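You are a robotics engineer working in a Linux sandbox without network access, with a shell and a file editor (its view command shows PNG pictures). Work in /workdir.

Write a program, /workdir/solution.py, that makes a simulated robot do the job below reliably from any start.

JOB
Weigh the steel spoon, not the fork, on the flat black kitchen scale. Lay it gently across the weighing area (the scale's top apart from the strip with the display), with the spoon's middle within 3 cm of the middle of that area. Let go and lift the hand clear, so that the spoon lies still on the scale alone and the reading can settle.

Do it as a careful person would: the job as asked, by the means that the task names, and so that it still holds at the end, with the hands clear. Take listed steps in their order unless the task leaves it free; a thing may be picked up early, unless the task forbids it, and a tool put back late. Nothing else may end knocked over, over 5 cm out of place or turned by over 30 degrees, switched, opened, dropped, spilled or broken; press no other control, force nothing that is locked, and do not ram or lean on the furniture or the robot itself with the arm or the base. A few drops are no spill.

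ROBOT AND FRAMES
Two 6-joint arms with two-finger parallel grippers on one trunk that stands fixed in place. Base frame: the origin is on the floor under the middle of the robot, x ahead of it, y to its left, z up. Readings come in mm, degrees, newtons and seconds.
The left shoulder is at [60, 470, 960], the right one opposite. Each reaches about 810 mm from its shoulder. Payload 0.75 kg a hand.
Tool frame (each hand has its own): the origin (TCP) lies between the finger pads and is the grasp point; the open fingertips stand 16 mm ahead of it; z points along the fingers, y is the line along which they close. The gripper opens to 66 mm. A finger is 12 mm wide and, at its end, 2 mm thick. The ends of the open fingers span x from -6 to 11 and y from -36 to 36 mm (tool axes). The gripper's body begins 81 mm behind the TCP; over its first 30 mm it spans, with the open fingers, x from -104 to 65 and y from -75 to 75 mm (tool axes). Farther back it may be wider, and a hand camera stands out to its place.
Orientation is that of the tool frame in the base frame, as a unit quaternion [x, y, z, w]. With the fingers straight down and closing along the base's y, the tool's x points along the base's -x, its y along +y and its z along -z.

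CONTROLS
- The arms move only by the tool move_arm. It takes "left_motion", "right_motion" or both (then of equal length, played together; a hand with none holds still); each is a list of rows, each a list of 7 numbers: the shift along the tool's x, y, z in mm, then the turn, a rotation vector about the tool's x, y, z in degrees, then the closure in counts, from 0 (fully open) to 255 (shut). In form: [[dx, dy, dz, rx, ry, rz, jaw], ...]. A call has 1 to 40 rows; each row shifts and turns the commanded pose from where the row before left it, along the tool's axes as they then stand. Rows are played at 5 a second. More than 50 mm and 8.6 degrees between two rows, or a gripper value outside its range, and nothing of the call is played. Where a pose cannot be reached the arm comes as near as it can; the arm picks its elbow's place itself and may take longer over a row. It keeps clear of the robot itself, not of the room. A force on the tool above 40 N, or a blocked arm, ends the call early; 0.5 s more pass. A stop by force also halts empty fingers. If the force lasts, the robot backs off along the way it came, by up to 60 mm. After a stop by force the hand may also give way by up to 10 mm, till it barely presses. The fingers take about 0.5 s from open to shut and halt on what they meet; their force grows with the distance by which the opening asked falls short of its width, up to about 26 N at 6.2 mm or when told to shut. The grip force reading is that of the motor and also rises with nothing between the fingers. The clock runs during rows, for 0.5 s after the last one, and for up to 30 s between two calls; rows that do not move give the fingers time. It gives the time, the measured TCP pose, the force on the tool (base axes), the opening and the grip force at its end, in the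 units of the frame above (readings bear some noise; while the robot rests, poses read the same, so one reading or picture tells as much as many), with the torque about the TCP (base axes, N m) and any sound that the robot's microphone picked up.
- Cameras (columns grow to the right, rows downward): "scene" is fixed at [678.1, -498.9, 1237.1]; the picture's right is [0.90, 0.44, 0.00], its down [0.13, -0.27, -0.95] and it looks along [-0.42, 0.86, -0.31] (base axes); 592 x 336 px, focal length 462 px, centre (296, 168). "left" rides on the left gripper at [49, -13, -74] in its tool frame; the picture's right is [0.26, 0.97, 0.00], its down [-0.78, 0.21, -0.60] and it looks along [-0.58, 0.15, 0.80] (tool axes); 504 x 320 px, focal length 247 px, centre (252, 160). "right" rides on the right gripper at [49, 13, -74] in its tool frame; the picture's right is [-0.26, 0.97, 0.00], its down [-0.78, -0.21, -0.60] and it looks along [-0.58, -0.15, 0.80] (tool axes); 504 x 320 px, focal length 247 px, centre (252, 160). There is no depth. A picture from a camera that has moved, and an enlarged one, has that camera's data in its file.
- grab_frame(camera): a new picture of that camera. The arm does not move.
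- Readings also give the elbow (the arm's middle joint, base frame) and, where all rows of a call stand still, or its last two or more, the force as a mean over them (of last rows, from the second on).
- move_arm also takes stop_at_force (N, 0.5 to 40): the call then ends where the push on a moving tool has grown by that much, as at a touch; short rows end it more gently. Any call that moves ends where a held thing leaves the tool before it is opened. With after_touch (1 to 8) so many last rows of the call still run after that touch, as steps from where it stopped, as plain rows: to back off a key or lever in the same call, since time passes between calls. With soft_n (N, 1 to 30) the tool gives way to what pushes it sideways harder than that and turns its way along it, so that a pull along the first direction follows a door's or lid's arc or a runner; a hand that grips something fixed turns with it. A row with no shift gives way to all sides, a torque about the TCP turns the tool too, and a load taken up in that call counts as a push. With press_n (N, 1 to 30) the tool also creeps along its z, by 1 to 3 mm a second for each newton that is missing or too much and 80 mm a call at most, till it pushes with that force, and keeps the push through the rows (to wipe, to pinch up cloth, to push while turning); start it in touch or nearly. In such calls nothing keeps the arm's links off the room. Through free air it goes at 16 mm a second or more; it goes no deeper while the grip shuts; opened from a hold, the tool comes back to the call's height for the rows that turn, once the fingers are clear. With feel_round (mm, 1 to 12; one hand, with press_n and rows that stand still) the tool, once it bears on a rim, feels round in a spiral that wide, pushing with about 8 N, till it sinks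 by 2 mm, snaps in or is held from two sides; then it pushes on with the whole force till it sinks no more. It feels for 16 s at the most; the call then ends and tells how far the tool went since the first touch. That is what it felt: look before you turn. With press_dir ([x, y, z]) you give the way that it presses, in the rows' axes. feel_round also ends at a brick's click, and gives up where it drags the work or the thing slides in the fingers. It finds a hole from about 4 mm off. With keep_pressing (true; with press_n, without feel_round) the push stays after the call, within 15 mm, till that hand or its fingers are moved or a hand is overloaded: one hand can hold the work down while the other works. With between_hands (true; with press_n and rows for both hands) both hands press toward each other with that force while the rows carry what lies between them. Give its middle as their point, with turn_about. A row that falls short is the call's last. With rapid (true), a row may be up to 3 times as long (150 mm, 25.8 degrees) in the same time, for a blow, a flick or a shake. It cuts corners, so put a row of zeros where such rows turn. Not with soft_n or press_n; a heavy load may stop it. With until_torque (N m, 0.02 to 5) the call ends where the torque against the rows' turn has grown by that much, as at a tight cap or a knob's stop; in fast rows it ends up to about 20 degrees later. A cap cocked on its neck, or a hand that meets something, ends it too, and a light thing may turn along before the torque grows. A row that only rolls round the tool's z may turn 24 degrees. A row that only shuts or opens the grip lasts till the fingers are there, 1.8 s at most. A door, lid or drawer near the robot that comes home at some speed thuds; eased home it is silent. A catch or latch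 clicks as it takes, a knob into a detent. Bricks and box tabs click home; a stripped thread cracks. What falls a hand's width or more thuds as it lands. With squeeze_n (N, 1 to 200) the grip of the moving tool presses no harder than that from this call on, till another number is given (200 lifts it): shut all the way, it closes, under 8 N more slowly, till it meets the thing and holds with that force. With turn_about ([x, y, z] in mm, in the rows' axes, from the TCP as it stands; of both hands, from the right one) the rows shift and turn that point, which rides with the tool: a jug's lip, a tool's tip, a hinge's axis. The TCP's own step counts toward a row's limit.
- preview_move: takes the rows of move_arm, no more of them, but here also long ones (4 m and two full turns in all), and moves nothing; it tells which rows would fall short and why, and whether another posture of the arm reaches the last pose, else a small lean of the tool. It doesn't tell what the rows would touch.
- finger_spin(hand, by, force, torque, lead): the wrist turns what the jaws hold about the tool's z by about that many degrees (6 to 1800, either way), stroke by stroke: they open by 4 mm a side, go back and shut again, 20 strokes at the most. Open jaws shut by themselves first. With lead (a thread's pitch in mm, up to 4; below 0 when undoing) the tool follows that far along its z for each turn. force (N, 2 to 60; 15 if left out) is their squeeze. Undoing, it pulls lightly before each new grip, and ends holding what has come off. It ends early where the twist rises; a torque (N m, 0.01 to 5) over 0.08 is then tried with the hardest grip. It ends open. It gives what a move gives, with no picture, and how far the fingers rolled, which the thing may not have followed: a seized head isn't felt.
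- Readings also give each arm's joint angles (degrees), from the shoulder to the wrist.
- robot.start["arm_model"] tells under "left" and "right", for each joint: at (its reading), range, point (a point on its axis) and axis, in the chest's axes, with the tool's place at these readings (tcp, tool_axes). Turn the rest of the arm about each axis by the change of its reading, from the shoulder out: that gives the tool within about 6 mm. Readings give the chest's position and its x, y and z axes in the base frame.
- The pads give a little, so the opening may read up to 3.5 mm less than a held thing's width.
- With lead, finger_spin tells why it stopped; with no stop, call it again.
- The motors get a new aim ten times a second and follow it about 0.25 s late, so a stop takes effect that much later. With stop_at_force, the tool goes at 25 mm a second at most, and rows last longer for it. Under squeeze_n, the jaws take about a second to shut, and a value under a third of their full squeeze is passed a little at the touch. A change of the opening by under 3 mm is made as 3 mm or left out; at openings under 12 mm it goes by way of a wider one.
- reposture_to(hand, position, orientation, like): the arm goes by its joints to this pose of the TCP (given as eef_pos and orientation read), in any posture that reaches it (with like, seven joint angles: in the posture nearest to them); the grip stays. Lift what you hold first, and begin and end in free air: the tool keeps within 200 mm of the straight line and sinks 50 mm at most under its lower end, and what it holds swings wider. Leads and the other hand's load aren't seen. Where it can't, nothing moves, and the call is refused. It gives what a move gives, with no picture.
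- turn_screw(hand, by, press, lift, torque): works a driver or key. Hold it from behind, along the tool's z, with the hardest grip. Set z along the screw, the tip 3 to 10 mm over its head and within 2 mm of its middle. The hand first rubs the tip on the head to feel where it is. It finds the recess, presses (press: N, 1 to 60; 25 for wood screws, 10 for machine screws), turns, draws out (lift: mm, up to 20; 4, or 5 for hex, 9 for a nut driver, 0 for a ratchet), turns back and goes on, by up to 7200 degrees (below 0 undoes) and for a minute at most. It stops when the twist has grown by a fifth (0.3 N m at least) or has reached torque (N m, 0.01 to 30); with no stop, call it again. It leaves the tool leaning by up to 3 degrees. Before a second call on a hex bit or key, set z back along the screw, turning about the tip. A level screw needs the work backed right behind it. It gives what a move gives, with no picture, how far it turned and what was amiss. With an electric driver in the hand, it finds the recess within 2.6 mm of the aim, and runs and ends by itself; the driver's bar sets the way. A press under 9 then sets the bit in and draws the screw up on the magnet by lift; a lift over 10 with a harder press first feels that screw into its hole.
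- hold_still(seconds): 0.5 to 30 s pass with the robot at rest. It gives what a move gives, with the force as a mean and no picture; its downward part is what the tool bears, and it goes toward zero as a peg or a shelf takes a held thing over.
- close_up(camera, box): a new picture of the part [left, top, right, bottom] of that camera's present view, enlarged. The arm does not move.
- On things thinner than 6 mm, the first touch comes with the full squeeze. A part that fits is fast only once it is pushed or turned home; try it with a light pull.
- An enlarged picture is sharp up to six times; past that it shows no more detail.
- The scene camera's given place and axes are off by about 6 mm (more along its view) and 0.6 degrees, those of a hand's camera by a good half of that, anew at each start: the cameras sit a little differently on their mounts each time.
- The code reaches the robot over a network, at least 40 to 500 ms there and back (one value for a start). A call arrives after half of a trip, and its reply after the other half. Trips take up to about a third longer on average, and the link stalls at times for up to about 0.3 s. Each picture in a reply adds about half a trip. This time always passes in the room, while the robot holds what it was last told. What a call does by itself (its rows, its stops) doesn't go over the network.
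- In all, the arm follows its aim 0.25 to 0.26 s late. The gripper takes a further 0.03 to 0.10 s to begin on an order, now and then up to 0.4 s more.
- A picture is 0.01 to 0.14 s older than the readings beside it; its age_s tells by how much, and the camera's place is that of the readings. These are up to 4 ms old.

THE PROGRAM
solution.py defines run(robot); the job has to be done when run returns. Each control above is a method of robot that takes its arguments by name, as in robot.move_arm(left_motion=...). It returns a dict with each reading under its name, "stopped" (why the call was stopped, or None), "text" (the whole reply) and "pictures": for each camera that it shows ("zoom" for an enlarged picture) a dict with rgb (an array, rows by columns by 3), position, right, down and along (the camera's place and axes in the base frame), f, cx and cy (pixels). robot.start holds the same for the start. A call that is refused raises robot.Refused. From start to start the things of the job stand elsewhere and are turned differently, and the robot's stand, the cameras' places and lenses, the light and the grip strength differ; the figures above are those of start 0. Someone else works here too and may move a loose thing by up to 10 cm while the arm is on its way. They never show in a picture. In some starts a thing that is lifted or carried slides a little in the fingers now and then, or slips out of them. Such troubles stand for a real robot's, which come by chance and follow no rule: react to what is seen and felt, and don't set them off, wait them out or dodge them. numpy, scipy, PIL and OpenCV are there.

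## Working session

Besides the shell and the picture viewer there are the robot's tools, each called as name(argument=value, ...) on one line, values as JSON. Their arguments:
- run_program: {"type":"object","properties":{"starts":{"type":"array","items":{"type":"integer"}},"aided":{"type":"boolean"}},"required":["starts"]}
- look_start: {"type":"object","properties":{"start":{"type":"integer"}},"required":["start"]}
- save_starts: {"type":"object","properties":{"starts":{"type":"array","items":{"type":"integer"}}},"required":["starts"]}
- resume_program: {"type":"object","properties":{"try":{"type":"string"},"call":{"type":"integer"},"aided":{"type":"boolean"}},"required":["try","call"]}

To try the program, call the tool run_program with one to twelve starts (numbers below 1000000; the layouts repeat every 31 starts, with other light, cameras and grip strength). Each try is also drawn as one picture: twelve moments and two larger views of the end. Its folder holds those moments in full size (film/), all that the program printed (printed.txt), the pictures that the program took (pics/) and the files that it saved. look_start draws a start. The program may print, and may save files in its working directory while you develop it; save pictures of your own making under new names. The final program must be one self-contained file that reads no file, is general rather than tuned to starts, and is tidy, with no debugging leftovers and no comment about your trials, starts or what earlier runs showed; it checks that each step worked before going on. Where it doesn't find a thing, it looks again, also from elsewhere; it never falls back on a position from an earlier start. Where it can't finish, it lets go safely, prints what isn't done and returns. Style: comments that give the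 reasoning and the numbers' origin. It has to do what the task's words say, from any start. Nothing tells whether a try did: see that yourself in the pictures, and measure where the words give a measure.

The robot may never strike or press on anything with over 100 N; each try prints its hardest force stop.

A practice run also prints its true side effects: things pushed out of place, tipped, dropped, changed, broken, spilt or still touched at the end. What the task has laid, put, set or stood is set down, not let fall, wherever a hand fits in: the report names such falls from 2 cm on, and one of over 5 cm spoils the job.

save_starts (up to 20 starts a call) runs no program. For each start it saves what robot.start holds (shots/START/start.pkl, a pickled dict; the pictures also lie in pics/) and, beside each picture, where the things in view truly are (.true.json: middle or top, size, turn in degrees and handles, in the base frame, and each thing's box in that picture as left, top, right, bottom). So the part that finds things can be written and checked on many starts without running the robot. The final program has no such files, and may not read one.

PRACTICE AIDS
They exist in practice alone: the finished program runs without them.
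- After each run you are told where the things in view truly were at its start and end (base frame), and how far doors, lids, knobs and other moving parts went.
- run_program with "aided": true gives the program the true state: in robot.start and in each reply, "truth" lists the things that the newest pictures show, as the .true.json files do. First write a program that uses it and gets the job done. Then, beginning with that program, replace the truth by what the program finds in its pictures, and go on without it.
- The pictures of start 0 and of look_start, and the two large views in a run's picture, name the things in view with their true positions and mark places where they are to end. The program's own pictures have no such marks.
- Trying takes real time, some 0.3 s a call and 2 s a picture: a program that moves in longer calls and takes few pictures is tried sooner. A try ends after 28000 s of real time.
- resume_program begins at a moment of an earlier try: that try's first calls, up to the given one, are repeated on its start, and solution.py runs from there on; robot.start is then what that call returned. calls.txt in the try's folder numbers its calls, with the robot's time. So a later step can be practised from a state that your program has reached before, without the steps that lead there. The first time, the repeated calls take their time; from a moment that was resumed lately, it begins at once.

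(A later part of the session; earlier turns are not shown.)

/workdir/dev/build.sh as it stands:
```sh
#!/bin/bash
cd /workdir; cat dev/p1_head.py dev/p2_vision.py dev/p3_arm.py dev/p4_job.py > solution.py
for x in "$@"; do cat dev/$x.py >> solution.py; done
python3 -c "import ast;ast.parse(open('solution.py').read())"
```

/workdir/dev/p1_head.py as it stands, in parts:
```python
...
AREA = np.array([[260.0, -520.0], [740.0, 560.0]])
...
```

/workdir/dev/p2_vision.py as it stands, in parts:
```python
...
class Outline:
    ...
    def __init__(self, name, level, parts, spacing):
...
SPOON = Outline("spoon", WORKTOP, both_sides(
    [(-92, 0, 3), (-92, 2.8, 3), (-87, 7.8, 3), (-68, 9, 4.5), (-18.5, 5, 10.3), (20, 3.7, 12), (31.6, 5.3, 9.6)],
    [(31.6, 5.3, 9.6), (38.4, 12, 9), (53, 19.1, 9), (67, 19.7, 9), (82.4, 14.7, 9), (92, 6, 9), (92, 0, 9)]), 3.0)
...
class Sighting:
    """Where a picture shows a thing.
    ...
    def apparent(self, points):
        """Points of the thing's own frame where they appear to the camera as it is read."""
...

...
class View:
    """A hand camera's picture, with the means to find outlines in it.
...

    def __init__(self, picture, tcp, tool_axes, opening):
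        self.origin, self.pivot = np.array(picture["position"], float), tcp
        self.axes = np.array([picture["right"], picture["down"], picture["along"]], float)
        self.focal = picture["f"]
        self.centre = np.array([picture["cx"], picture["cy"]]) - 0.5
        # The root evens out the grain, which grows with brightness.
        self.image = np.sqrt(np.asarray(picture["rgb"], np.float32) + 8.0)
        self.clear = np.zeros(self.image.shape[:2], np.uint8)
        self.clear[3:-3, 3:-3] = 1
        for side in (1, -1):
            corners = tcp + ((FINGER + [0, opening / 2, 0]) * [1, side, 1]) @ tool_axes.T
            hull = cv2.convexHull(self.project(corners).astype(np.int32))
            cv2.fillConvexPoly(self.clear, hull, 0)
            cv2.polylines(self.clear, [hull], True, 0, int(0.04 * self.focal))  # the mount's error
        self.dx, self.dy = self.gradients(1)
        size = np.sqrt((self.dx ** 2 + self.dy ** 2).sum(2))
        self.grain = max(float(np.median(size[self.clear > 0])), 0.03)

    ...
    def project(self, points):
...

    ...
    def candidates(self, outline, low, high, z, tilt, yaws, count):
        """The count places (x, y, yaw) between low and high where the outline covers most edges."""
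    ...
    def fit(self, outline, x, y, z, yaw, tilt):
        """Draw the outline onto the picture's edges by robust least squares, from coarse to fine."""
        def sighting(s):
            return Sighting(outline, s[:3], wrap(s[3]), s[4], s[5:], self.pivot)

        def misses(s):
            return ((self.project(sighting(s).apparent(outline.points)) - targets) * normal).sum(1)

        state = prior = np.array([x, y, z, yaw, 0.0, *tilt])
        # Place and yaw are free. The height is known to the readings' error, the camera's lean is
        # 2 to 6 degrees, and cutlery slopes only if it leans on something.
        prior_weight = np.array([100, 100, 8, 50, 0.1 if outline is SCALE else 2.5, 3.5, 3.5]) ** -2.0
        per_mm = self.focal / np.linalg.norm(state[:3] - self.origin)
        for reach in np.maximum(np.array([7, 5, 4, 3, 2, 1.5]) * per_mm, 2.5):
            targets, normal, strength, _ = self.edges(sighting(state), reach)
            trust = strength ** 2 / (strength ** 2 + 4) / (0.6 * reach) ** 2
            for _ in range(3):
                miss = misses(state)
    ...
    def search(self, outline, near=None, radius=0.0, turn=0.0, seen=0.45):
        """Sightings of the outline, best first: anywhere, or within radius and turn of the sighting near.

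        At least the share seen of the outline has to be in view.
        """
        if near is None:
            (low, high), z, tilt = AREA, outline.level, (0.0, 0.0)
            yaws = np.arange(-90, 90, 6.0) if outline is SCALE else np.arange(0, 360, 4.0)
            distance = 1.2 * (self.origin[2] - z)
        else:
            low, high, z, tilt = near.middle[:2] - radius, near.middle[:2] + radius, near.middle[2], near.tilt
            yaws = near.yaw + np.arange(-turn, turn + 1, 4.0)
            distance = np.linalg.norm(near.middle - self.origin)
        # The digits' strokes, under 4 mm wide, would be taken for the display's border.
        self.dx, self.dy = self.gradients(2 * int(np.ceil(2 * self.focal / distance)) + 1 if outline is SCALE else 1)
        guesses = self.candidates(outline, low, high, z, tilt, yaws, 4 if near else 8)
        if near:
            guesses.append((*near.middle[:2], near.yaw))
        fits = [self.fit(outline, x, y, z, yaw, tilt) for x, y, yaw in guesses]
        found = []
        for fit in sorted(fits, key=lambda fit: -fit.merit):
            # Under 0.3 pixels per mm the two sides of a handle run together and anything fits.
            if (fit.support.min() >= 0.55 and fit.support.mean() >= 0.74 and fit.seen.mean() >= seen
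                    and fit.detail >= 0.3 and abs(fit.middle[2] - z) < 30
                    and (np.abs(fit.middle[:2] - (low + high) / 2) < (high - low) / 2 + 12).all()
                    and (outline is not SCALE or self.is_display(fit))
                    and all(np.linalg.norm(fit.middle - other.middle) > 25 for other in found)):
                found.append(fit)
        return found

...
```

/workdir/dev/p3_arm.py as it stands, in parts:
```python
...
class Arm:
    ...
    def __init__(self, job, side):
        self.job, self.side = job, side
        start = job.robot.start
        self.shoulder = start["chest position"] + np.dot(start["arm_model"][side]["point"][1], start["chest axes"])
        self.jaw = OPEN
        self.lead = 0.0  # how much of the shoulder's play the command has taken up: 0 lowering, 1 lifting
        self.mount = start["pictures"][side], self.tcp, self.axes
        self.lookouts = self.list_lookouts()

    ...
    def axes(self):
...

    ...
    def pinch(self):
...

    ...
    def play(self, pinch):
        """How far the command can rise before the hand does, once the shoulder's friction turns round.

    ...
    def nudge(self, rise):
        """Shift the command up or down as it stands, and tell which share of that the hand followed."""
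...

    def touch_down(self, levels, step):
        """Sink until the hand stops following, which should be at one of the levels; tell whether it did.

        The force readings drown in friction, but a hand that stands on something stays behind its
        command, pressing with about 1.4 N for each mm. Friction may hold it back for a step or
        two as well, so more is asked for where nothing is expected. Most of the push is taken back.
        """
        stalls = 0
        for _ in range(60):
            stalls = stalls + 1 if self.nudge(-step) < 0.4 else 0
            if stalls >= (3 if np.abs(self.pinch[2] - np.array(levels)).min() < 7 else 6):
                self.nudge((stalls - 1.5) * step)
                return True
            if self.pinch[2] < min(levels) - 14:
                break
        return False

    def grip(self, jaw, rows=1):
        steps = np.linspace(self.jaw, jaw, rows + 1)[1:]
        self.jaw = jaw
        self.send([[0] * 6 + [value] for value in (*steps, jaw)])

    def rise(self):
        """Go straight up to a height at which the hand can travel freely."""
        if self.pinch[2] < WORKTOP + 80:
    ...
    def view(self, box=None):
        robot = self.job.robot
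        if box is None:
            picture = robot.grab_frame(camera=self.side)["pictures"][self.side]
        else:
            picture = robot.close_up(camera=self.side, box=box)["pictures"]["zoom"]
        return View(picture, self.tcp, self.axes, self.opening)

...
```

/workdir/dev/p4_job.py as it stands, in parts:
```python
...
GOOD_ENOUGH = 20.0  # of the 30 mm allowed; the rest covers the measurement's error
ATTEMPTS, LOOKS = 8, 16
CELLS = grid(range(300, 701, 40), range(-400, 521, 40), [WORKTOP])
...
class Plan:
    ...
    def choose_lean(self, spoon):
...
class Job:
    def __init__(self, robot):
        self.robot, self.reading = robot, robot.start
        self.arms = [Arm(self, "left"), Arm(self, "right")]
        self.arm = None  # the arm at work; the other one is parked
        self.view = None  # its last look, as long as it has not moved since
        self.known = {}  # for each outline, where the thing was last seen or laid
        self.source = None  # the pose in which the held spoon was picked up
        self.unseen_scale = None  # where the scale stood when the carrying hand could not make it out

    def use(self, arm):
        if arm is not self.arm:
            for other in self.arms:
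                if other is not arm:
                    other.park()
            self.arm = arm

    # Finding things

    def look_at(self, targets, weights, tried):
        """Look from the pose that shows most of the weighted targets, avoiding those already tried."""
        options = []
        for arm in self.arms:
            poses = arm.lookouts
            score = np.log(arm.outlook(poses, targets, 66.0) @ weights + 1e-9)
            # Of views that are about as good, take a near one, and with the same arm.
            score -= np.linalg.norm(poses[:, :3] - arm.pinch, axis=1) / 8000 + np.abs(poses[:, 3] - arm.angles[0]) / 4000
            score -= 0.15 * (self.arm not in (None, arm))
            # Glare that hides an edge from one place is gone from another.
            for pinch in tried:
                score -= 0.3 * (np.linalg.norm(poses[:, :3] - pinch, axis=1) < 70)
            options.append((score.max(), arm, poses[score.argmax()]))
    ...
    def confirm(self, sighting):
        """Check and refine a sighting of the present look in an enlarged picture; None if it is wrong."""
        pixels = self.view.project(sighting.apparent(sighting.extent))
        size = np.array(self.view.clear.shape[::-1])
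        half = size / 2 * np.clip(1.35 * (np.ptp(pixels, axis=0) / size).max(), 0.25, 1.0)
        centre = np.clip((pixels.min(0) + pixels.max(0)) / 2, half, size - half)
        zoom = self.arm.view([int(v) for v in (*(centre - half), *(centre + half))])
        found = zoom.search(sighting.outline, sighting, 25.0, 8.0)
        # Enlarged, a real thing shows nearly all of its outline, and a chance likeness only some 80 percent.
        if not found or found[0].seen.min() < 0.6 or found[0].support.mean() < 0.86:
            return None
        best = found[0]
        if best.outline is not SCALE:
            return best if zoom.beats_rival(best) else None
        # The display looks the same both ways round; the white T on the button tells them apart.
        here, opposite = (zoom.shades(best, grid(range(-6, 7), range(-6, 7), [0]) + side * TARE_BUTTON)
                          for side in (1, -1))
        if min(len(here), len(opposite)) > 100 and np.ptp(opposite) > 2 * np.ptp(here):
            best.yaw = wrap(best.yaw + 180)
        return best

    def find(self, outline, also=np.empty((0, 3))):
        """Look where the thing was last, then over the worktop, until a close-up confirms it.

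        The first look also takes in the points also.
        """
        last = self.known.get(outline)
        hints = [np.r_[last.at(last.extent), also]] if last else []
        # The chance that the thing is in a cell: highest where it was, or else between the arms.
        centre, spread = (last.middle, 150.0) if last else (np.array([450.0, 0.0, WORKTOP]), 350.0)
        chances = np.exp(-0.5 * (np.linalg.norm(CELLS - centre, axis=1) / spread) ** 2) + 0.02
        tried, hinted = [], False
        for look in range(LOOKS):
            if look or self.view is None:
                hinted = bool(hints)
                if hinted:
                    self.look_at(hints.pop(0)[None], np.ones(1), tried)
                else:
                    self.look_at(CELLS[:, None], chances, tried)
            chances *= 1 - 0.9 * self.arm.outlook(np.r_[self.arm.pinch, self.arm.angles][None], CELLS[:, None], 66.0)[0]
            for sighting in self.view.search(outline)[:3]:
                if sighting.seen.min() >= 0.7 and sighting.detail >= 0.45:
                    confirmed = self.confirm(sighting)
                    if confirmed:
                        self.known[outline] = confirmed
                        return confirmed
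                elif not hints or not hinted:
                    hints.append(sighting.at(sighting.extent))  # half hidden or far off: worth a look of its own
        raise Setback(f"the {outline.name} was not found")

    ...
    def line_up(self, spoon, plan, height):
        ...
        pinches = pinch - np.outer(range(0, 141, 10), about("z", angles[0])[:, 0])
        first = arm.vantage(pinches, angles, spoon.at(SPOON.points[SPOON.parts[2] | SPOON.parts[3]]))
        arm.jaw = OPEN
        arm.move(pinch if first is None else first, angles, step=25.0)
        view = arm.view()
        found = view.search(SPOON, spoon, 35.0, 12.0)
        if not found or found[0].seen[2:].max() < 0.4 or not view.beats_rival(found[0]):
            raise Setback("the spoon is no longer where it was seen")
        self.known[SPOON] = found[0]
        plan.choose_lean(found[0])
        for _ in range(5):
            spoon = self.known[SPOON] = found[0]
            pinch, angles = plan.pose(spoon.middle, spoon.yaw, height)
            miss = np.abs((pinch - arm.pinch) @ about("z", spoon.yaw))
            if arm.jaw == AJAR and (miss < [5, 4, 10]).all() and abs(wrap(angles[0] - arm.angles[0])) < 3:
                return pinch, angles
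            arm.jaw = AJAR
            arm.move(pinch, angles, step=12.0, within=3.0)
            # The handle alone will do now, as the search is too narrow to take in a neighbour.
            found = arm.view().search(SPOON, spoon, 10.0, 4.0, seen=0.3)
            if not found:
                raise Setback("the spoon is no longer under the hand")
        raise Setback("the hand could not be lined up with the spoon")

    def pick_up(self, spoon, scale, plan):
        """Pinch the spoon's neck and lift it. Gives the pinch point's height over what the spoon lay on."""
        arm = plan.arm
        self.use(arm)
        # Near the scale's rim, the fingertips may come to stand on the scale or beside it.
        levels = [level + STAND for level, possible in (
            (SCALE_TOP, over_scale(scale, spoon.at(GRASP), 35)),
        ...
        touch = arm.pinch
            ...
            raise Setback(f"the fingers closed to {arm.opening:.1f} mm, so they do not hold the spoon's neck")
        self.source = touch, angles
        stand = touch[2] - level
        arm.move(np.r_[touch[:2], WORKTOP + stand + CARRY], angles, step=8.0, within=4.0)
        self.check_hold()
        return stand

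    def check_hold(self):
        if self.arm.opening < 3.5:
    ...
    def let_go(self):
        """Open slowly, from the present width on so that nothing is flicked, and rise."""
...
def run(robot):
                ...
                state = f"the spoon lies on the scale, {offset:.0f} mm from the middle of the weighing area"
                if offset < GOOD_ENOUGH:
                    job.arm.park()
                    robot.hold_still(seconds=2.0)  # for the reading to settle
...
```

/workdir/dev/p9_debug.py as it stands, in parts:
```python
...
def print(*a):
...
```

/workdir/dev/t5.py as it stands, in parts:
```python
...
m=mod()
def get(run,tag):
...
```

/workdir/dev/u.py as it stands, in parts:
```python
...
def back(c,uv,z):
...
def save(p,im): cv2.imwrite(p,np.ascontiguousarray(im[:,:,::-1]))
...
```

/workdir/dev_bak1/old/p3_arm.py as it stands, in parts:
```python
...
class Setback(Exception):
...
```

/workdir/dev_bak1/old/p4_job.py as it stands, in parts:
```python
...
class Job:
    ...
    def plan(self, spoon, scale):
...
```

View /workdir/dev/m.png

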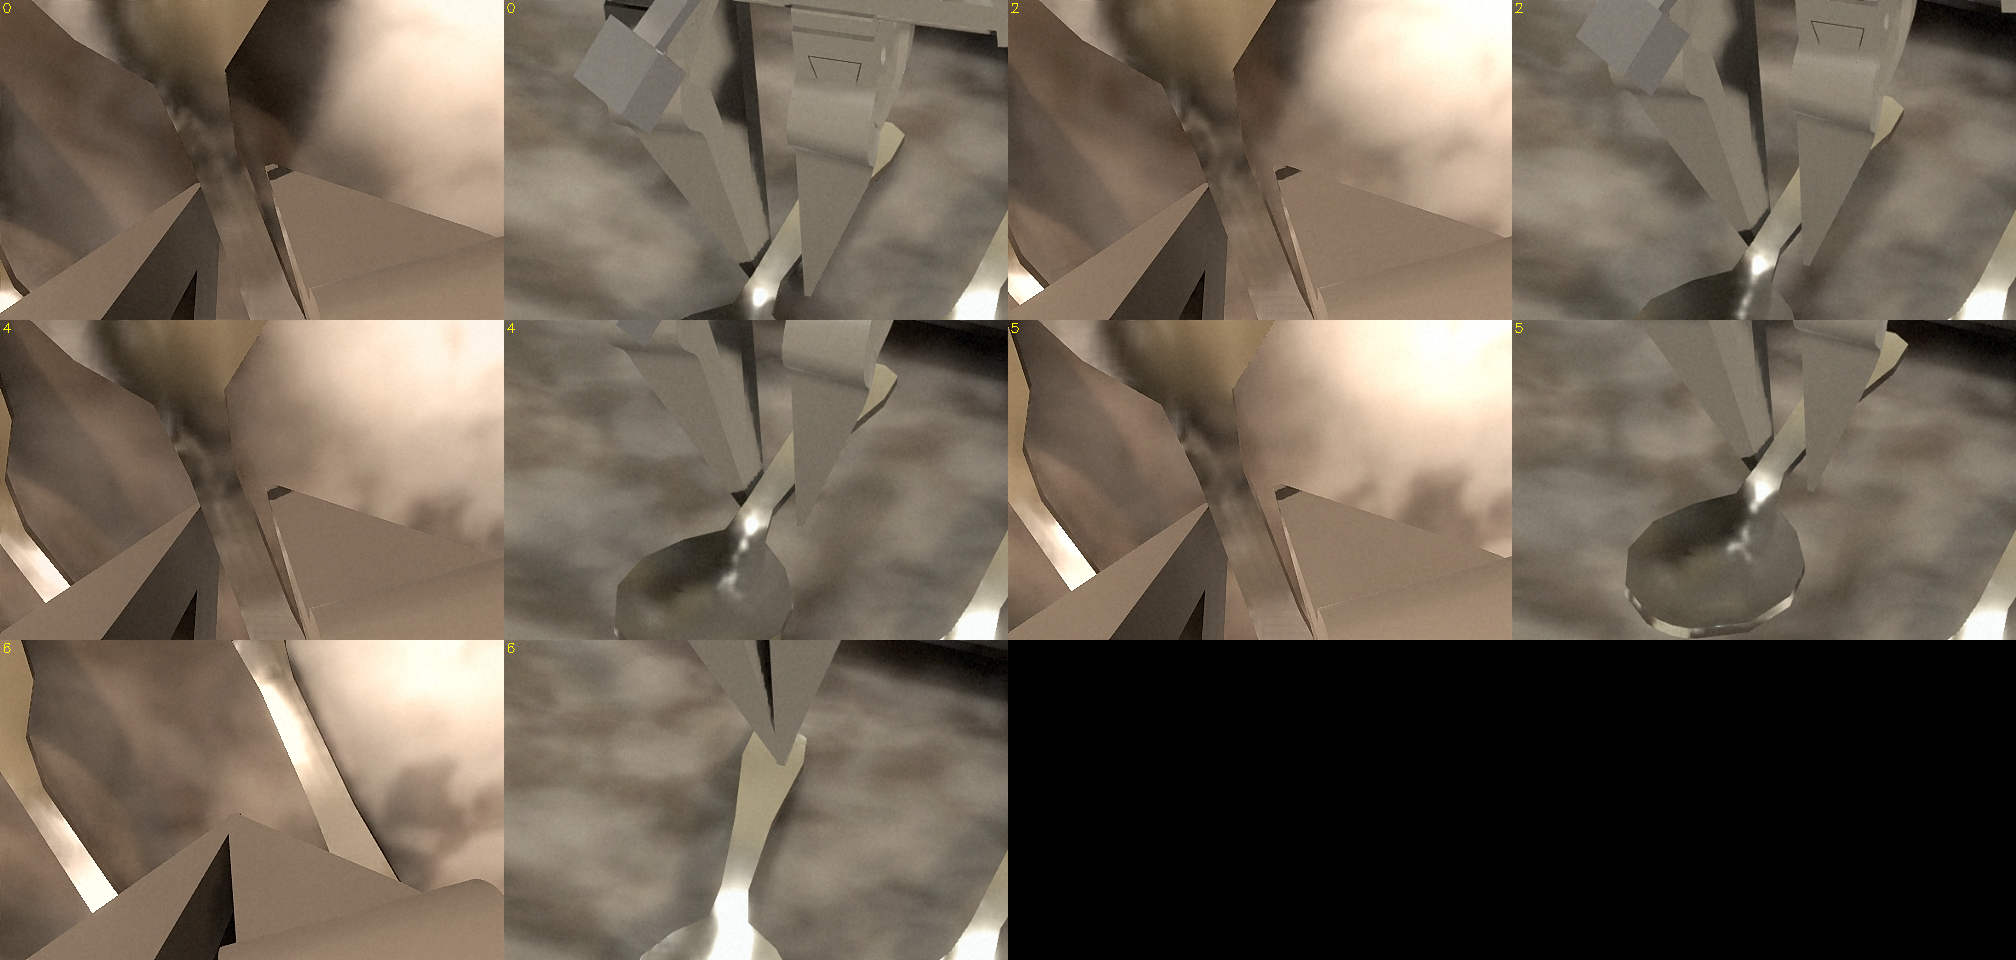

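```bash
cd /workdir; cat > dev/touches.py <<'E'
import re,glob,sys,numpy as np
for f in sorted(sum((glob.glob(f'runs/{a}*/trace.txt') for a in sys.argv[1:]),[])):
    L=open(f).read().split('\n')
    for i,l in enumerate(L):
        if l.startswith('NOTE touch'):
            j=i-1; seq=[]
            while ' rows=' in L[j]: seq.append(L[j]); j-=1
            lead=L[j].split('lead')[-1]; seq.append(L[j-1]); seq=seq[::-1]
            P=np.array([eval(re.search(r'p=(\[.*?\])',s)[1]) for s in seq]); F=np.array([eval(re.search(r'F=(\[.*?\])',s)[1]) for s in seq])
            h=seq[0].split()[2]; o=float(re.search(r'o=([\d.]+)',seq[0])[1]); r=np.hypot(P[0,0]-60,P[0,1]-(470 if h=='l' else -470))
            print(f[5:-10].replace('_start','/'),h,'hold' if o<20 else 'open',f'r{r:.0f} L{lead} F{F[0,2]:.0f}|',' '.join(f'{-d:.1f}/{z:.0f}' for d,z in zip(np.diff(P[:,2]),F[1:,2])),'| z',re.search(r'True \[(.*?)\]|False \[(.*?)\]',l)[0].split()[-1],l.split('[')[-1])
E
python3 dev/touches.py 009 010
```

```text
009/0 l open r600 L 0.00 F6| 2.3/7 2.5/6 3.4/5 2.4/6 1.5/6 0.3/12 0.2/15 -0.1/17 -0.0/10 | z 909.2] 912.]
009/0 l hold r473 L 0.00 F4| 0.6/4 1.4/4 0.7/7 1.3/5 1.5/6 2.1/6 1.0/6 1.2/6 0.7/7 1.1/8 0.1/11 0.1/14 -0.0/14 -0.0/11 | z 927.1] 927.2]
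009/21 r open r527 L 0.00 F7| 4.1/7 2.7/6 2.6/5 1.1/10 0.1/14 0.1/17 0.1/20 -0.1/11 | z ] 912.]
009/21 r hold r562 L 0.00 F6| 1.5/3 0.4/5 1.8/6 1.2/4 1.0/4 2.9/6 1.1/4 2.3/9 -0.0/9 0.1/15 -0.0/15 -0.0/13 | z 910.1] 912.]
010/21 r open r485 L 0.00 F5| 2.9/6 2.9/6 3.1/6 1.9/6 2.2/5 2.1/8 0.2/16 0.1/17 -0.2/19 -0.1/15 | z 911.3] 912.]
010/21 r hold r565 L 0.00 F5| 2.0/6 0.6/4 1.4/6 1.2/4 1.2/5 1.5/6 1.5/5 1.3/6 0.5/6 0.3/10 -0.0/14 -0.0/9 | z 910.1] 911.3]
010/21 l open r676 L 0.99 F-4| -0.1/0 -0.7/1 -0.3/2 2.5/2 2.4/1 1.4/-1 1.5/5 -0.1/2 0.1/4 0.1/7 -0.1/-3 | z 914.7] 912.]
010/21 l hold r602 L 1.00 F1| 2.7/0 0.4/0 -0.1/1 0.8/2 0.9/2 0.6/2 2.3/2 -0.0/2 0.2/2 0.9/2 0.7/3 -0.0/0 -0.2/2 1.1/3 0.3/4 1.1/4 -0.0/4 0.2/7 -0.1/7 -0.0/3 | z 929.2] 932.7]
010/23 r open r635 L 0.00 F-1| -0.5/5 0.1/6 3.4/7 1.3/6 3.5/8 0.1/11 -0.0/10 -0.0/10 -0.0/4 | z 913.2] 912.]
010/23 r hold r566 L 0.22 F-1| 1.9/-1 0.5/1 0.2/5 0.6/4 0.2/3 | z 915.1] 913.2]
010/23 l open r665 L 0.99 F2| -0.5/-1 1.3/2 1.1/2 2.6/1 0.1/3 0.1/4 -0.0/5 -0.1/-4 | z 916.7] 912.]
010/23 l open r659 L 0.00 F4| 2.1/3 2.1/4 2.1/9 -0.0/8 -0.2/9 0.1/16 -0.0/7 | z ] 912.]
010/23 l hold r588 L 0.00 F1| 0.2/4 0.4/8 1.7/7 0.6/7 1.0/7 0.7/9 -0.0/9 -0.0/10 -0.0/13 -0.0/10 | z 939.4] 934.]
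010/29 r open r598 L 1.00 F2| 0.1/2 1.0/2 -0.3/-1 -0.7/2 2.9/3 0.4/7 -0.0/8 -0.2/7 -0.0/0 | z 917.4] 912.]
010/29 r hold r563 L 1.00 F-6| -0.6/-6 -0.5/-3 -0.3/-0 -0.3/-3 | z 923.7] 917.4]
010/29 l open r520 L 0.00 F6| 1.9/7 2.5/6 2.1/7 2.6/6 2.6/7 3.0/8 0.1/16 -0.1/17 -0.0/17 -0.0/11 | z 912.1] 912.]
010/29 l hold r463 L 0.05 F5| 0.9/6 2.9/6 1.0/6 1.8/6 0.5/7 2.0/6 1.0/8 0.1/12 -0.0/14 -0.0/13 -0.0/7 | z 928.2] 930.1]
010/7 r open r598 L 0.91 F3| 0.6/2 4.7/2 0.6/5 -0.0/6 -0.0/7 -0.2/-2 | z 917.3] 912.]
010/7 r open r592 L 1.00 F2| -0.0/1 -0.3/3 3.2/0 0.6/4 -0.0/6 -0.1/8 -0.1/-3 | z 917.3] 912.]
010/7 l open r686 L 0.96 F1| 2.4/1 2.9/2 0.5/1 -0.0/2 -0.3/2 -0.1/-2 | z 916.7] 912.]
010/7 r open r602 L 0.89 F3| 1.4/2 1.8/3 2.7/5 -0.0/5 -0.1/6 -0.0/7 -0.1/-2 | z 917.7] 912.]
010/7 r open r604 L 0.96 F2| 0.8/-3 -0.2/-4 -0.5/1 -0.0/3 0.3/3 3.2/3 0.8/7 -0.0/9 -0.0/10 -0.1/0 | z 917.4] 912.]
010/7 r hold r552 L 0.27 F-2| 0.1/1 -0.0/4 0.9/4 0.4/6 1.2/5 1.2/6 1.4/6 1.2/9 -0.0/9 0.2/11 -0.0/13 -0.0/8 | z 916.5] 917.4]
010/7 l open r629 L 0.00 F6| 1.5/7 3.8/4 2.7/7 3.2/4 1.5/7 3.1/6 1.3/10 0.1/14 -0.0/16 -0.0/16 -0.1/2 | z 912.8] 912.]
010/7 l hold r535 L 0.46 F-5| -0.3/-2 -0.1/3 0.2/5 0.1/-1 | z 935.7] 930.8]
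```

```bash
cd /workdir; grep -n -B8 "no longer where" runs/010_start7/trace.txt | tail -9 | cut -c1-170; grep -n "picture zoom" runs/010_start7/trace.txt | sed -n 14,18p
```

```text
242-search spoon f=340 []
243-  #120 t=226.6 r rows=14 p=[335.0, -404.9, 1122.0] F=[12.0, 4.3, 7.3] o=66.1 g=0.1 
244-    move err [ 5.1  5.1 -5.3] at [ 335.1 -404.9 1115. ] [12.6  0.7 -0.2] lead 1.00
245-NOTE plan <left flip 0.0 lean [35. 12.] spot None yaw -90>
246-  #121 t=231.7 l rows=22 p=[491.7, -20.8, 958.7] F=[-22.0, 20.5, -4.8] o=66.1 g=0.1 
247-    move err [ 2.1  4.7 -5. ] at [492.6 -24.8 953. ] [-93.7  34.   11.4] lead 0.19
248-  #122 picture left
249-search spoon f=247 []
250:PRINT Setback: the spoon is no longer where it was seen.
240:  #119 picture zoom
258:  #126 picture zoom
279:  #136 picture zoom
287:  #139 picture zoom
330:  #163 picture zoom
```

```bash
cd /workdir; cat > dev/t9.py <<'E'
from t5 import *
p,h=get('010_start7',122); z=m.View(p,*h); near=m.Sighting(m.SPOON,np.array([489.8,-39.4,893.7]),-94.1,0,np.array([2.5,-.6]),h[0])
im=cv2.resize(p['rgb'],None,fx=2,fy=2)
im[cv2.resize(z.clear,None,fx=2,fy=2)==0]//=2
for x,y,yaw in z.candidates(m.SPOON,near.middle[:2]-35,near.middle[:2]+35,near.middle[2],near.tilt,near.yaw+np.arange(-12,13,4.),4):
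    f=z.fit(m.SPOON,x,y,near.middle[2],yaw,near.tilt); print(x,y,yaw,f.middle,f.yaw,f.tilt,f.support,f.seen,f.detail)
for q in z.project(near.apparent(m.SPOON.points)): cv2.circle(im,tuple((q*2+0.5).astype(int)),1,(255,0,0),-1)
save('dev/m.png',im)
E
python3 dev/t9.py
```

```text
492.8 -74.4 -94.1 [491.43 -90.25 888.79] -93.01828216076527 [ 1.98 -2.03] [0.98 0.98 0.38 0.57] [0.81 0.79 1.   1.  ] 0.8061306718540374
486.8 -52.400000000000006 -106.1 [489.37 -79.67 884.31] -105.7227329129981 [4.95 2.16] [0.16 0.14 0.71 0.42] [0.72 0.67 1.   1.  ] 0.913260318577312
490.8 -40.400000000000006 -106.1 [492.77 -26.27 896.09] -105.81517772591401 [ 1.45 -0.71] [0.21 0.23 0.49 0.31] [0.42 0.4  1.   1.  ] 1.7934033455013378
484.8 -64.4 -106.1 [489.85 -85.43 887.08] -104.93496232729186 [6.29 3.28] [0.21 0.13 0.64 0.38] [0.77 0.72 1.   1.  ] 0.8136332841568016
```

View /workdir/dev/m.png

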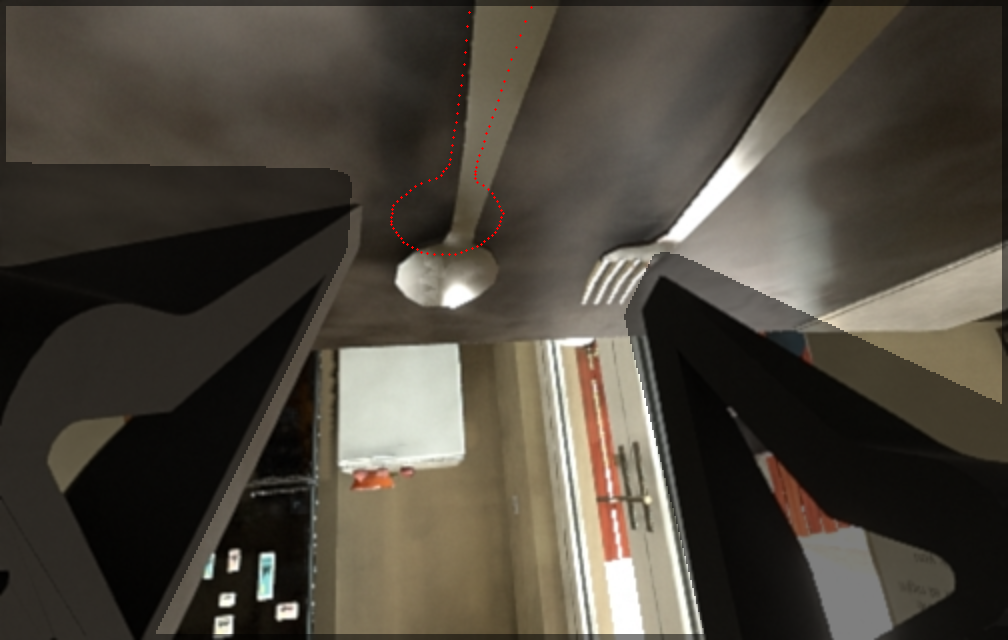

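```bash
cd /workdir; python3 - <<'E'
p='dev/p2_vision.py'; s=open(p).read()
s=s.replace('''    def __init__(self, picture, tcp, tool_axes, opening):
        self.origin, self.pivot = np.array(picture["position"], float), tcp
''','''    def __init__(self, picture, tcp, tool_axes, opening, tilt=(0.0, 0.0)):
        self.origin, self.pivot, self.tilt = np.array(picture["position"], float), tcp, np.array(tilt)
''')
s=s.replace('''        state = prior = np.array([x, y, z, yaw, 0.0, *tilt])
''','''        state, prior = (np.array([x, y, z, yaw, 0.0, *angles]) for angles in (tilt, self.tilt))
''')
s=s.replace('''            (low, high), z, tilt = AREA, outline.level, (0.0, 0.0)
''','''            (low, high), z, tilts = AREA, outline.level, [self.tilt]
''')
s=s.replace('''            low, high, z, tilt = near.middle[:2] - radius, near.middle[:2] + radius, near.middle[2], near.tilt
''','''            low, high, z = near.middle[:2] - radius, near.middle[:2] + radius, near.middle[2]
            # From low down, a few degrees of nod put a thing's far end centimetres off.
            tilts = [self.tilt + nod * self.axes[0, :2] for nod in (0, -4, 4)]
''')
s=s.replace('''        guesses = self.candidates(outline, low, high, z, tilt, yaws, 4 if near else 8)
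        if near:
            guesses.append((*near.middle[:2], near.yaw))
        fits = [self.fit(outline, x, y, z, yaw, tilt) for x, y, yaw in guesses]
''','''        fits = [self.fit(outline, x, y, z, yaw, tilt) for tilt in tilts
                for x, y, yaw in self.candidates(outline, low, high, z, tilt, yaws, 3 if near else 8)]
''')
open(p,'w').write(s)

p='dev/p3_arm.py'; s=open(p).read()
s=s.replace('''        self.mount = start''','''        self.tilt = np.zeros(2)  # how the hand leans against its reading, as last fitted; it changes little
        self.mount = start''')
s=s.replace("return View(picture, self.tcp, self.axes, self.opening)","return View(picture, self.tcp, self.axes, self.opening, self.tilt)")
a=s.index("    def touch_down("); b=s.index("    def grip(")
s=s[:a]+'''    def touch_down(self, levels, step):
        """Sink until the hand stands on something, as it should at one of the levels; tell whether it does.

        Friction reads as up to 7 N and holds the hand back for some steps, so neither sign will do
        alone: the hand has to stay behind its command while the force reads high, and for longer
        where nothing is expected. A stretched arm is too soft for that; there, a lag of more than
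        the shoulder's play tells. Most of the push is then taken back.
        """
        stalls = pushes = 0
        for _ in range(90):
            if self.nudge(-step) < 0.4:
                stalls += 1
                pushes += self.job.reading[self.side + "_ft_force"][2] > 6
            else:
                stalls = pushes = 0
            expected = np.abs(self.pinch[2] - np.array(levels)).min() < 7
            if pushes >= (3 if expected else 5) or stalls * step > self.play(self.pinch):
                self.nudge((stalls - 1.5) * step)
                return True
            if self.pinch[2] < min(levels) - 14:
                break
        return False

'''+s[b:]
open(p,'w').write(s)

p='dev/p4_job.py'; s=open(p).read()
s=s.replace("ATTEMPTS, LOOKS = 8, 16","ATTEMPTS, LOOKS = 20, 16")
s=s.replace('''        found = zoom.search(sighting.outline, sighting, 25.0, 8.0)
''','''        zoom.tilt = sighting.tilt
        found = zoom.search(sighting.outline, sighting, 25.0, 8.0)
''')
s=s.replace('''                        self.known[outline] = confirmed
                        return confirmed
''','''                        return self.note(confirmed)
''')
s=s.replace('''    # Finding things

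''','''    # Finding things

    def note(self, sighting):
        self.known[sighting.outline], self.arm.tilt = sighting, sighting.tilt
        return sighting

''')
s=s.replace('''        self.known[SPOON] = found[0]
        plan.choose_lean(found[0])
        for _ in range(5):
            spoon = self.known[SPOON] = found[0]
''','''        spoon = self.note(found[0])
        plan.choose_lean(spoon)
        for _ in range(5):
''')
s=s.replace('''                raise Setback("the spoon is no longer under the hand")
        raise''','''                raise Setback("the spoon is no longer under the hand")
            spoon = self.known[SPOON] = found[0]
        raise''')
s=s.replace('''        self.source = None  # the pose in which the held spoon was picked up
''','''        self.source = None  # the pose in which the held spoon was picked up
        self.laid = False  # whether the spoon last left the hand by being set down
''')
s=s.replace('''        self.source = touch, angles
''','''        self.source, self.laid = (touch, angles), False
''')
s=s.replace('''        self.check_hold()
        self.let_go()
''','''        self.check_hold()
        self.let_go()
        self.laid = True
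''')
s=s.replace('''                if offset < GOOD_ENOUGH:
''','''                if not job.laid:  # a spoon that slipped onto the scale is taken up and laid down properly
                    state += ", but it was not set down there"
                elif offset < GOOD_ENOUGH:
''')
open(p,'w').write(s)
E
cat > dev/t9.py <<'E'
from t5 import *
import time
p,h=get('010_start7',122); z=m.View(p,*h); near=m.Sighting(m.SPOON,np.array([489.8,-39.4,893.7]),-94.1,0,np.array([2.5,-.6]),h[0])
for t in ((0,0),(-1,1.3),(2.5,-.6),(3,3),(-5,0)):
    z.tilt=np.array(t,float); t0=time.time()
    print(t,[(f.middle,f.yaw,f.tilt,f.support,f.seen) for f in z.search(m.SPOON,near,35,12)],time.time()-t0)
E
python3 dev/t9.py; dev/build.sh p9_debug
```

```text
(0, 0) [(array([492.52, -55.8 , 900.58]), np.float64(-94.23229140301225), array([-1.53,  1.6 ]), array([0.98, 0.98, 0.97, 0.97]), array([0.65, 0.65, 1.  , 1.  ]))] 0.2751123905181885
(-1, 1.3) [(array([492.6 , -55.32, 900.38]), np.float64(-94.25299840195363), array([-1.9 ,  1.67]), array([0.98, 0.98, 0.97, 0.97]), array([0.65, 0.65, 1.  , 1.  ]))] 0.2756032943725586
(2.5, -0.6) [(array([492.36, -56.65, 901.05]), np.float64(-94.24638263411963), array([-0.71,  1.41]), array([0.98, 0.98, 0.97, 0.97]), array([0.65, 0.65, 1.  , 1.  ]))] 0.2638857364654541
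(3, 3) [(array([492.77, -56.63, 901.23]), np.float64(-94.2589194250574), array([-0.58,  1.91]), array([0.98, 0.98, 0.97, 0.97]), array([0.65, 0.65, 1.  , 1.  ]))] 0.2843630313873291
(-5, 0) [(array([492.6 , -54.21, 899.35]), np.float64(-94.25298872368583), array([-3.24,  1.62]), array([0.98, 0.98, 0.97, 0.97]), array([0.65, 0.65, 1.  , 1.  ]))] 0.24681949615478516
```

run_program(starts=[32,33,37,38,42,49,53,61,52,54,60,43])

```text
start 32: the program ran to its end; ended at 80 s after 53 calls; force stops 0; side effects: none; picture: runs/012_start32/film.png
truly, at the start (base frame, mm): dessert spoon middle [428.0, -44.0, 906.0], turned -90.0 degrees; kitchen scale pan top [488.0, 171.0, 918.0], turned -90.0 degrees; kitchen scale tare button middle [384.0, 116.0, 919.0], slid to -0.0 (shut 0.0, open 2.0); kitchen scale middle [470.0, 171.0, 909.0], turned -90.0 degrees; fork middle [560.0, -49.0, 906.0], turned -90.0 degrees
truly, at the end (base frame, mm): dessert spoon middle [494.0, 171.0, 924.0], turned -91.0 degrees; kitchen scale pan top [488.0, 171.0, 918.0], turned -90.0 degrees; kitchen scale middle [470.0, 171.0, 909.0], turned -90.0 degrees; kitchen scale tare button middle [384.0, 116.0, 919.0], slid to -0.0 (shut 0.0, open 2.0)
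truly, parts that move: kitchen scale tare button slides from 0 (shut) to 2 (open) mm: -0 at the start, -0 to -0 on the way, -0 at the end; end cupboard door turns from 0 (shut) to 105 (open) degrees: 0 at the start, 0 to 0 on the way, 0 at the end
Done: the spoon lies on the scale, 11 mm from the middle of the weighing area.

start 33: the program ran to its end; ended at 85 s after 57 calls; force stops 0; side effects: none; picture: runs/012_start33/film.png
truly, at the start (base frame, mm): dessert spoon middle [432.0, -40.0, 906.0], turned -90.0 degrees; kitchen scale pan top [538.0, 160.0, 918.0], turned -90.0 degrees; kitchen scale tare button middle [434.0, 105.0, 919.0], slid to -0.0 (shut 0.0, open 2.0); kitchen scale middle [520.0, 160.0, 909.0], turned -90.0 degrees; fork middle [610.0, -60.0, 906.0], turned -90.0 degrees
truly, at the end (base frame, mm): dessert spoon middle [533.0, 160.0, 924.0], turned -90.0 degrees; kitchen scale pan top [538.0, 160.0, 918.0], turned -90.0 degrees; kitchen scale middle [520.0, 160.0, 909.0], turned -90.0 degrees; kitchen scale tare button middle [433.0, 105.0, 919.0], slid to -0.0 (shut 0.0, open 2.0)
truly, parts that move: kitchen scale tare button slides from 0 (shut) to 2 (open) mm: -0 at the start, -0 to -0 on the way, -0 at the end; end cupboard door turns from 0 (shut) to 105 (open) degrees: 0 at the start, 0 to 0 on the way, 0 at the end; caddy lid turns from 0 (shut) to 75 (open) degrees: -0 at the start, -0 to -0 on the way, -0 at the end
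Done: the spoon lies on the scale, 3 mm from the middle of the weighing area.

start 37: the program ran to its end; ended at 168 s after 95 calls; force stops 0; side effects: none; picture: runs/012_start37/film.png
truly, at the start (base frame, mm): dessert spoon middle [349.0, 29.0, 906.0], turned -90.0 degrees; kitchen scale pan top [488.0, 340.0, 918.0], turned -90.0 degrees; kitchen scale tare button middle [384.0, 285.0, 919.0], slid to -0.0 (shut 0.0, open 2.0); kitchen scale middle [470.0, 340.0, 909.0], turned -90.0 degrees; fork middle [560.0, 120.0, 906.0], turned -90.0 degrees
truly, at the end (base frame, mm): dessert spoon middle [489.0, 341.0, 924.0], turned -90.0 degrees; kitchen scale pan top [487.0, 340.0, 918.0], turned -90.0 degrees; kitchen scale tare button middle [383.0, 285.0, 919.0], slid to -0.0 (shut 0.0, open 2.0); kitchen scale middle [469.0, 340.0, 909.0], turned -90.0 degrees; fork middle [560.0, 120.0, 906.0], turned -90.0 degrees
truly, parts that move: kitchen scale tare button slides from 0 (shut) to 2 (open) mm: -0 at the start, -0 to -0 on the way, -0 at the end; end cupboard door turns from 0 (shut) to 105 (open) degrees: 0 at the start, 0 to 0 on the way, 0 at the end; caddy lid turns from 0 (shut) to 75 (open) degrees: -0 at the start, -0 to -0 on the way, -0 at the end
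Setback: the left arm was stopped: stopped in row 3 (left hand): the held thing left the tool; the commanded pose is now the measured one.
Done: the spoon lies on the scale, 2 mm from the middle of the weighing area.

start 38: the program ran to its end; ended at 79 s after 52 calls; force stops 0; side effects: none; picture: runs/012_start38/film.png
truly, at the start (base frame, mm): dessert spoon middle [412.0, -97.0, 906.0], turned -90.0 degrees; kitchen scale pan top [488.0, 167.0, 918.0], turned -90.0 degrees; kitchen scale tare button middle [384.0, 112.0, 919.0], slid to -0.0 (shut 0.0, open 2.0); kitchen scale middle [470.0, 167.0, 909.0], turned -90.0 degrees; fork middle [560.0, -53.0, 906.0], turned -90.0 degrees
truly, at the end (base frame, mm): dessert spoon middle [490.0, 167.0, 924.0], turned -92.0 degrees; kitchen scale pan top [487.0, 167.0, 918.0], turned -90.0 degrees; kitchen scale middle [469.0, 167.0, 909.0], turned -90.0 degrees; kitchen scale tare button middle [383.0, 112.0, 919.0], slid to -0.0 (shut 0.0, open 2.0); cleaning cloth middle [471.0, 765.0, 906.0], its own corners [[443.0, 892.0, 904.0], [408.0, 656.0, 904.0], [411.0, 655.0, 906.0], [445.0, 889.0, 906.0]], 56% lying open
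truly, parts that move: kitchen scale tare button slides from 0 (shut) to 2 (open) mm: -0 at the start, -0 to -0 on the way, -0 at the end; caddy lid turns from 0 (shut) to 75 (open) degrees: -0 at the start, -0 to -0 on the way, -0 at the end; end cupboard door turns from 0 (shut) to 105 (open) degrees: 0 at the start, 0 to 0 on the way, 0 at the end
Done: the spoon lies on the scale, 4 mm from the middle of the weighing area.

start 42: the program ran to its end; ended at 97 s after 57 calls; force stops 0; side effects: none; picture: runs/012_start42/film.png
truly, at the start (base frame, mm): dessert spoon middle [342.0, 62.0, 906.0], turned -90.0 degrees; kitchen scale pan top [488.0, 312.0, 918.0], turned -90.0 degrees; kitchen scale tare button middle [384.0, 257.0, 919.0], slid to -0.0 (shut 0.0, open 2.0); kitchen scale middle [470.0, 312.0, 909.0], turned -90.0 degrees; fork middle [560.0, 92.0, 906.0], turned -90.0 degrees
truly, at the end (base frame, mm): dessert spoon middle [490.0, 316.0, 924.0], turned -90.0 degrees; kitchen scale pan top [488.0, 312.0, 918.0], turned -90.0 degrees; kitchen scale tare button middle [384.0, 257.0, 919.0], slid to -0.0 (shut 0.0, open 2.0); kitchen scale middle [470.0, 312.0, 909.0], turned -90.0 degrees
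truly, parts that move: kitchen scale tare button slides from 0 (shut) to 2 (open) mm: -0 at the start, -0 to -0 on the way, -0 at the end; end cupboard door turns from 0 (shut) to 105 (open) degrees: 0 at the start, 0 to 0 on the way, 0 at the end; caddy lid turns from 0 (shut) to 75 (open) degrees: -0 at the start, -0 to -0 on the way, -0 at the end
Done: the spoon lies on the scale, 3 mm from the middle of the weighing area.

start 49: the program ran to its end; ended at 155 s after 94 calls; force stops 0; side effects: none; picture: runs/012_start49/film.png
truly, at the start (base frame, mm): dessert spoon middle [349.0, -52.0, 906.0], turned -90.0 degrees; kitchen scale pan top [434.0, 230.0, 918.0], turned -90.0 degrees; kitchen scale tare button middle [330.0, 175.0, 919.0], slid to -0.0 (shut 0.0, open 2.0); kitchen scale middle [416.0, 230.0, 909.0], turned -90.0 degrees; fork middle [506.0, 10.0, 906.0], turned -90.0 degrees
truly, at the end (base frame, mm): dessert spoon middle [439.0, 238.0, 924.0], turned -92.0 degrees; kitchen scale pan top [434.0, 230.0, 918.0], turned -90.0 degrees; kitchen scale middle [416.0, 230.0, 909.0], turned -90.0 degrees; kitchen scale tare button middle [330.0, 175.0, 919.0], slid to -0.0 (shut 0.0, open 2.0)
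truly, parts that move: kitchen scale tare button slides from 0 (shut) to 2 (open) mm: -0 at the start, -0 to -0 on the way, -0 at the end
Setback: the spoon is no longer where it was seen.
Setback: the left arm was stopped: stopped in row 6 (left hand): the held thing left the tool; the commanded pose is now the measured one.
Done: the spoon lies on the scale, 9 mm from the middle of the weighing area.

start 53: the program ran to its end; ended at 105 s after 63 calls; force stops 0; side effects: none; picture: runs/012_start53/film.png
truly, at the start (base frame, mm): dessert spoon middle [351.0, -113.0, 906.0], turned -90.0 degrees; kitchen scale pan top [488.0, 98.0, 918.0], turned -90.0 degrees; kitchen scale tare button middle [384.0, 43.0, 919.0], slid to -0.0 (shut 0.0, open 2.0); kitchen scale middle [470.0, 98.0, 909.0], turned -90.0 degrees; fork middle [560.0, -122.0, 906.0], turned -90.0 degrees
truly, at the end (base frame, mm): dessert spoon middle [495.0, 95.0, 924.0], turned -91.0 degrees; kitchen scale pan top [487.0, 98.0, 918.0], turned -90.0 degrees; kitchen scale middle [469.0, 98.0, 909.0], turned -90.0 degrees; fork middle [560.0, -122.0, 906.0], turned -90.0 degrees; kitchen scale tare button middle [383.0, 43.0, 919.0], slid to -0.0 (shut 0.0, open 2.0)
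truly, parts that move: kitchen scale tare button slides from 0 (shut) to 2 (open) mm: -0 at the start, -0 to -0 on the way, -0 at the end; caddy lid turns from 0 (shut) to 75 (open) degrees: -0 at the start, -0 to -0 on the way, -0 at the end
Done: the spoon lies on the scale, 10 mm from the middle of the weighing area.

start 61: the program ran to its end; ended at 101 s after 58 calls; force stops 0; side effects: none; picture: runs/012_start61/film.png
truly, at the start (base frame, mm): dessert spoon middle [438.0, -58.0, 906.0], turned -90.0 degrees; kitchen scale pan top [538.0, 189.0, 918.0], turned -90.0 degrees; kitchen scale tare button middle [434.0, 134.0, 919.0], slid to -0.0 (shut 0.0, open 2.0); kitchen scale middle [520.0, 189.0, 909.0], turned -90.0 degrees; fork middle [610.0, -31.0, 906.0], turned -90.0 degrees
truly, at the end (base frame, mm): dessert spoon middle [542.0, 191.0, 924.0], turned -92.0 degrees; kitchen scale pan top [538.0, 189.0, 918.0], turned -90.0 degrees; kitchen scale tare button middle [434.0, 134.0, 919.0], slid to -0.0 (shut 0.0, open 2.0); kitchen scale middle [520.0, 189.0, 909.0], turned -90.0 degrees
truly, parts that move: kitchen scale tare button slides from 0 (shut) to 2 (open) mm: -0 at the start, -0 to -0 on the way, -0 at the end; caddy lid turns from 0 (shut) to 75 (open) degrees: -0 at the start, -0 to -0 on the way, -0 at the end
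Done: the spoon lies on the scale, 5 mm from the middle of the weighing area.

start 52: the program ran to its end; ended at 387 s after 214 calls; force stops 0; side effects: none; picture: runs/012_start52/film.png
truly, at the start (base frame, mm): dessert spoon middle [450.0, -110.0, 906.0], turned -90.0 degrees; kitchen scale pan top [538.0, 98.0, 918.0], turned -90.0 degrees; kitchen scale tare button middle [434.0, 43.0, 919.0], slid to -0.0 (shut 0.0, open 2.0); kitchen scale middle [520.0, 98.0, 909.0], turned -90.0 degrees; fork middle [610.0, -122.0, 906.0], turned -90.0 degrees
truly, at the end (base frame, mm): dessert spoon middle [539.0, 105.0, 924.0], turned 90.0 degrees; kitchen scale pan top [538.0, 98.0, 918.0], turned -90.0 degrees; kitchen scale middle [520.0, 98.0, 909.0], turned -90.0 degrees; kitchen scale tare button middle [434.0, 43.0, 919.0], slid to -0.0 (shut 0.0, open 2.0)
truly, parts that move: kitchen scale tare button slides from 0 (shut) to 2 (open) mm: -0 at the start, -0 to -0 on the way, -0 at the end; caddy lid turns from 0 (shut) to 75 (open) degrees: -0 at the start, -0 to -0 on the way, -0 at the end; end cupboard door turns from 0 (shut) to 105 (open) degrees: 0 at the start, 0 to 0 on the way, 0 at the end
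Setback: the spoon is no longer where it was seen.
Setback: the spoon is no longer under the hand.
Setback: the spoon is no longer under the hand.
Done: the spoon lies on the scale, 4 mm from the middle of the weighing area.

start 54: the program ran to its end; ended at 274 s after 139 calls; force stops 0; side effects: none; picture: runs/012_start54/film.png
truly, at the start (base frame, mm): dessert spoon middle [566.0, -81.0, 906.0], turned -90.0 degrees; kitchen scale pan top [538.0, 149.0, 918.0], turned -90.0 degrees; kitchen scale tare button middle [434.0, 94.0, 919.0], slid to -0.0 (shut 0.0, open 2.0); kitchen scale middle [520.0, 149.0, 909.0], turned -90.0 degrees; fork middle [610.0, -71.0, 906.0], turned -90.0 degrees
truly, at the end (base frame, mm): dessert spoon middle [538.0, 151.0, 924.0], turned -91.0 degrees; kitchen scale pan top [537.0, 149.0, 918.0], turned -90.0 degrees; kitchen scale middle [519.0, 149.0, 909.0], turned -90.0 degrees; kitchen scale tare button middle [433.0, 94.0, 919.0], slid to -0.0 (shut 0.0, open 2.0)
truly, parts that move: kitchen scale tare button slides from 0 (shut) to 2 (open) mm: -0 at the start, -0 to -0 on the way, -0 at the end; end cupboard door turns from 0 (shut) to 105 (open) degrees: 0 at the start, 0 to 0 on the way, 0 at the end; caddy lid turns from 0 (shut) to 75 (open) degrees: -0 at the start, -0 to -0 on the way, -0 at the end
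Setback: the spoon is no longer under the hand.
Setback: the spoon is no longer under the hand.
Done: the spoon lies on the scale, 2 mm from the middle of the weighing area.

start 60: the program ran to its end; ended at 241 s after 152 calls; force stops 0; side effects: none; picture: runs/012_start60/film.png
truly, at the start (base frame, mm): dessert spoon middle [448.0, -108.0, 906.0], turned -90.0 degrees; kitchen scale pan top [454.0, 230.0, 918.0], turned -90.0 degrees; kitchen scale tare button middle [350.0, 175.0, 919.0], slid to -0.0 (shut 0.0, open 2.0); kitchen scale middle [436.0, 230.0, 909.0], turned -90.0 degrees; fork middle [526.0, 10.0, 906.0], turned -90.0 degrees
truly, at the end (base frame, mm): dessert spoon middle [455.0, 229.0, 924.0], turned -91.0 degrees; kitchen scale pan top [454.0, 230.0, 918.0], turned -90.0 degrees; kitchen scale middle [436.0, 230.0, 909.0], turned -90.0 degrees; kitchen scale tare button middle [350.0, 175.0, 919.0], slid to -0.0 (shut 0.0, open 2.0)
truly, parts that move: kitchen scale tare button slides from 0 (shut) to 2 (open) mm: -0 at the start, -0 to -0 on the way, -0 at the end; end cupboard door turns from 0 (shut) to 105 (open) degrees: 0 at the start, 0 to 0 on the way, 0 at the end; caddy lid turns from 0 (shut) to 75 (open) degrees: -0 at the start, -0 to -0 on the way, -0 at the end
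Setback: the right arm was stopped: stopped in row 8 (right hand): the held thing left the tool; the commanded pose is now the measured one.
Done: the spoon lies on the scale, 4 mm from the middle of the weighing area.

start 43: the program ran to its end; ended at 112 s after 66 calls; force stops 0; side effects: none; picture: runs/012_start43/film.png
truly, at the start (base frame, mm): dessert spoon middle [421.0, 24.0, 906.0], turned -90.0 degrees; kitchen scale pan top [574.0, 330.0, 918.0], turned -90.0 degrees; kitchen scale tare button middle [470.0, 275.0, 919.0], slid to -0.0 (shut 0.0, open 2.0); kitchen scale middle [556.0, 330.0, 909.0], turned -90.0 degrees; fork middle [646.0, 110.0, 906.0], turned -90.0 degrees
truly, at the end (base frame, mm): dessert spoon middle [575.0, 336.0, 924.0], turned -89.0 degrees; kitchen scale pan top [574.0, 330.0, 918.0], turned -90.0 degrees; kitchen scale tare button middle [470.0, 275.0, 919.0], slid to -0.0 (shut 0.0, open 2.0); kitchen scale middle [556.0, 330.0, 909.0], turned -90.0 degrees
truly, parts that move: kitchen scale tare button slides from 0 (shut) to 2 (open) mm: -0 at the start, -0 to -0 on the way, -0 at the end; caddy lid turns from 0 (shut) to 75 (open) degrees: -0 at the start, -0 to -0 on the way, -0 at the end
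Done: the spoon lies on the scale, 6 mm from the middle of the weighing area.
```

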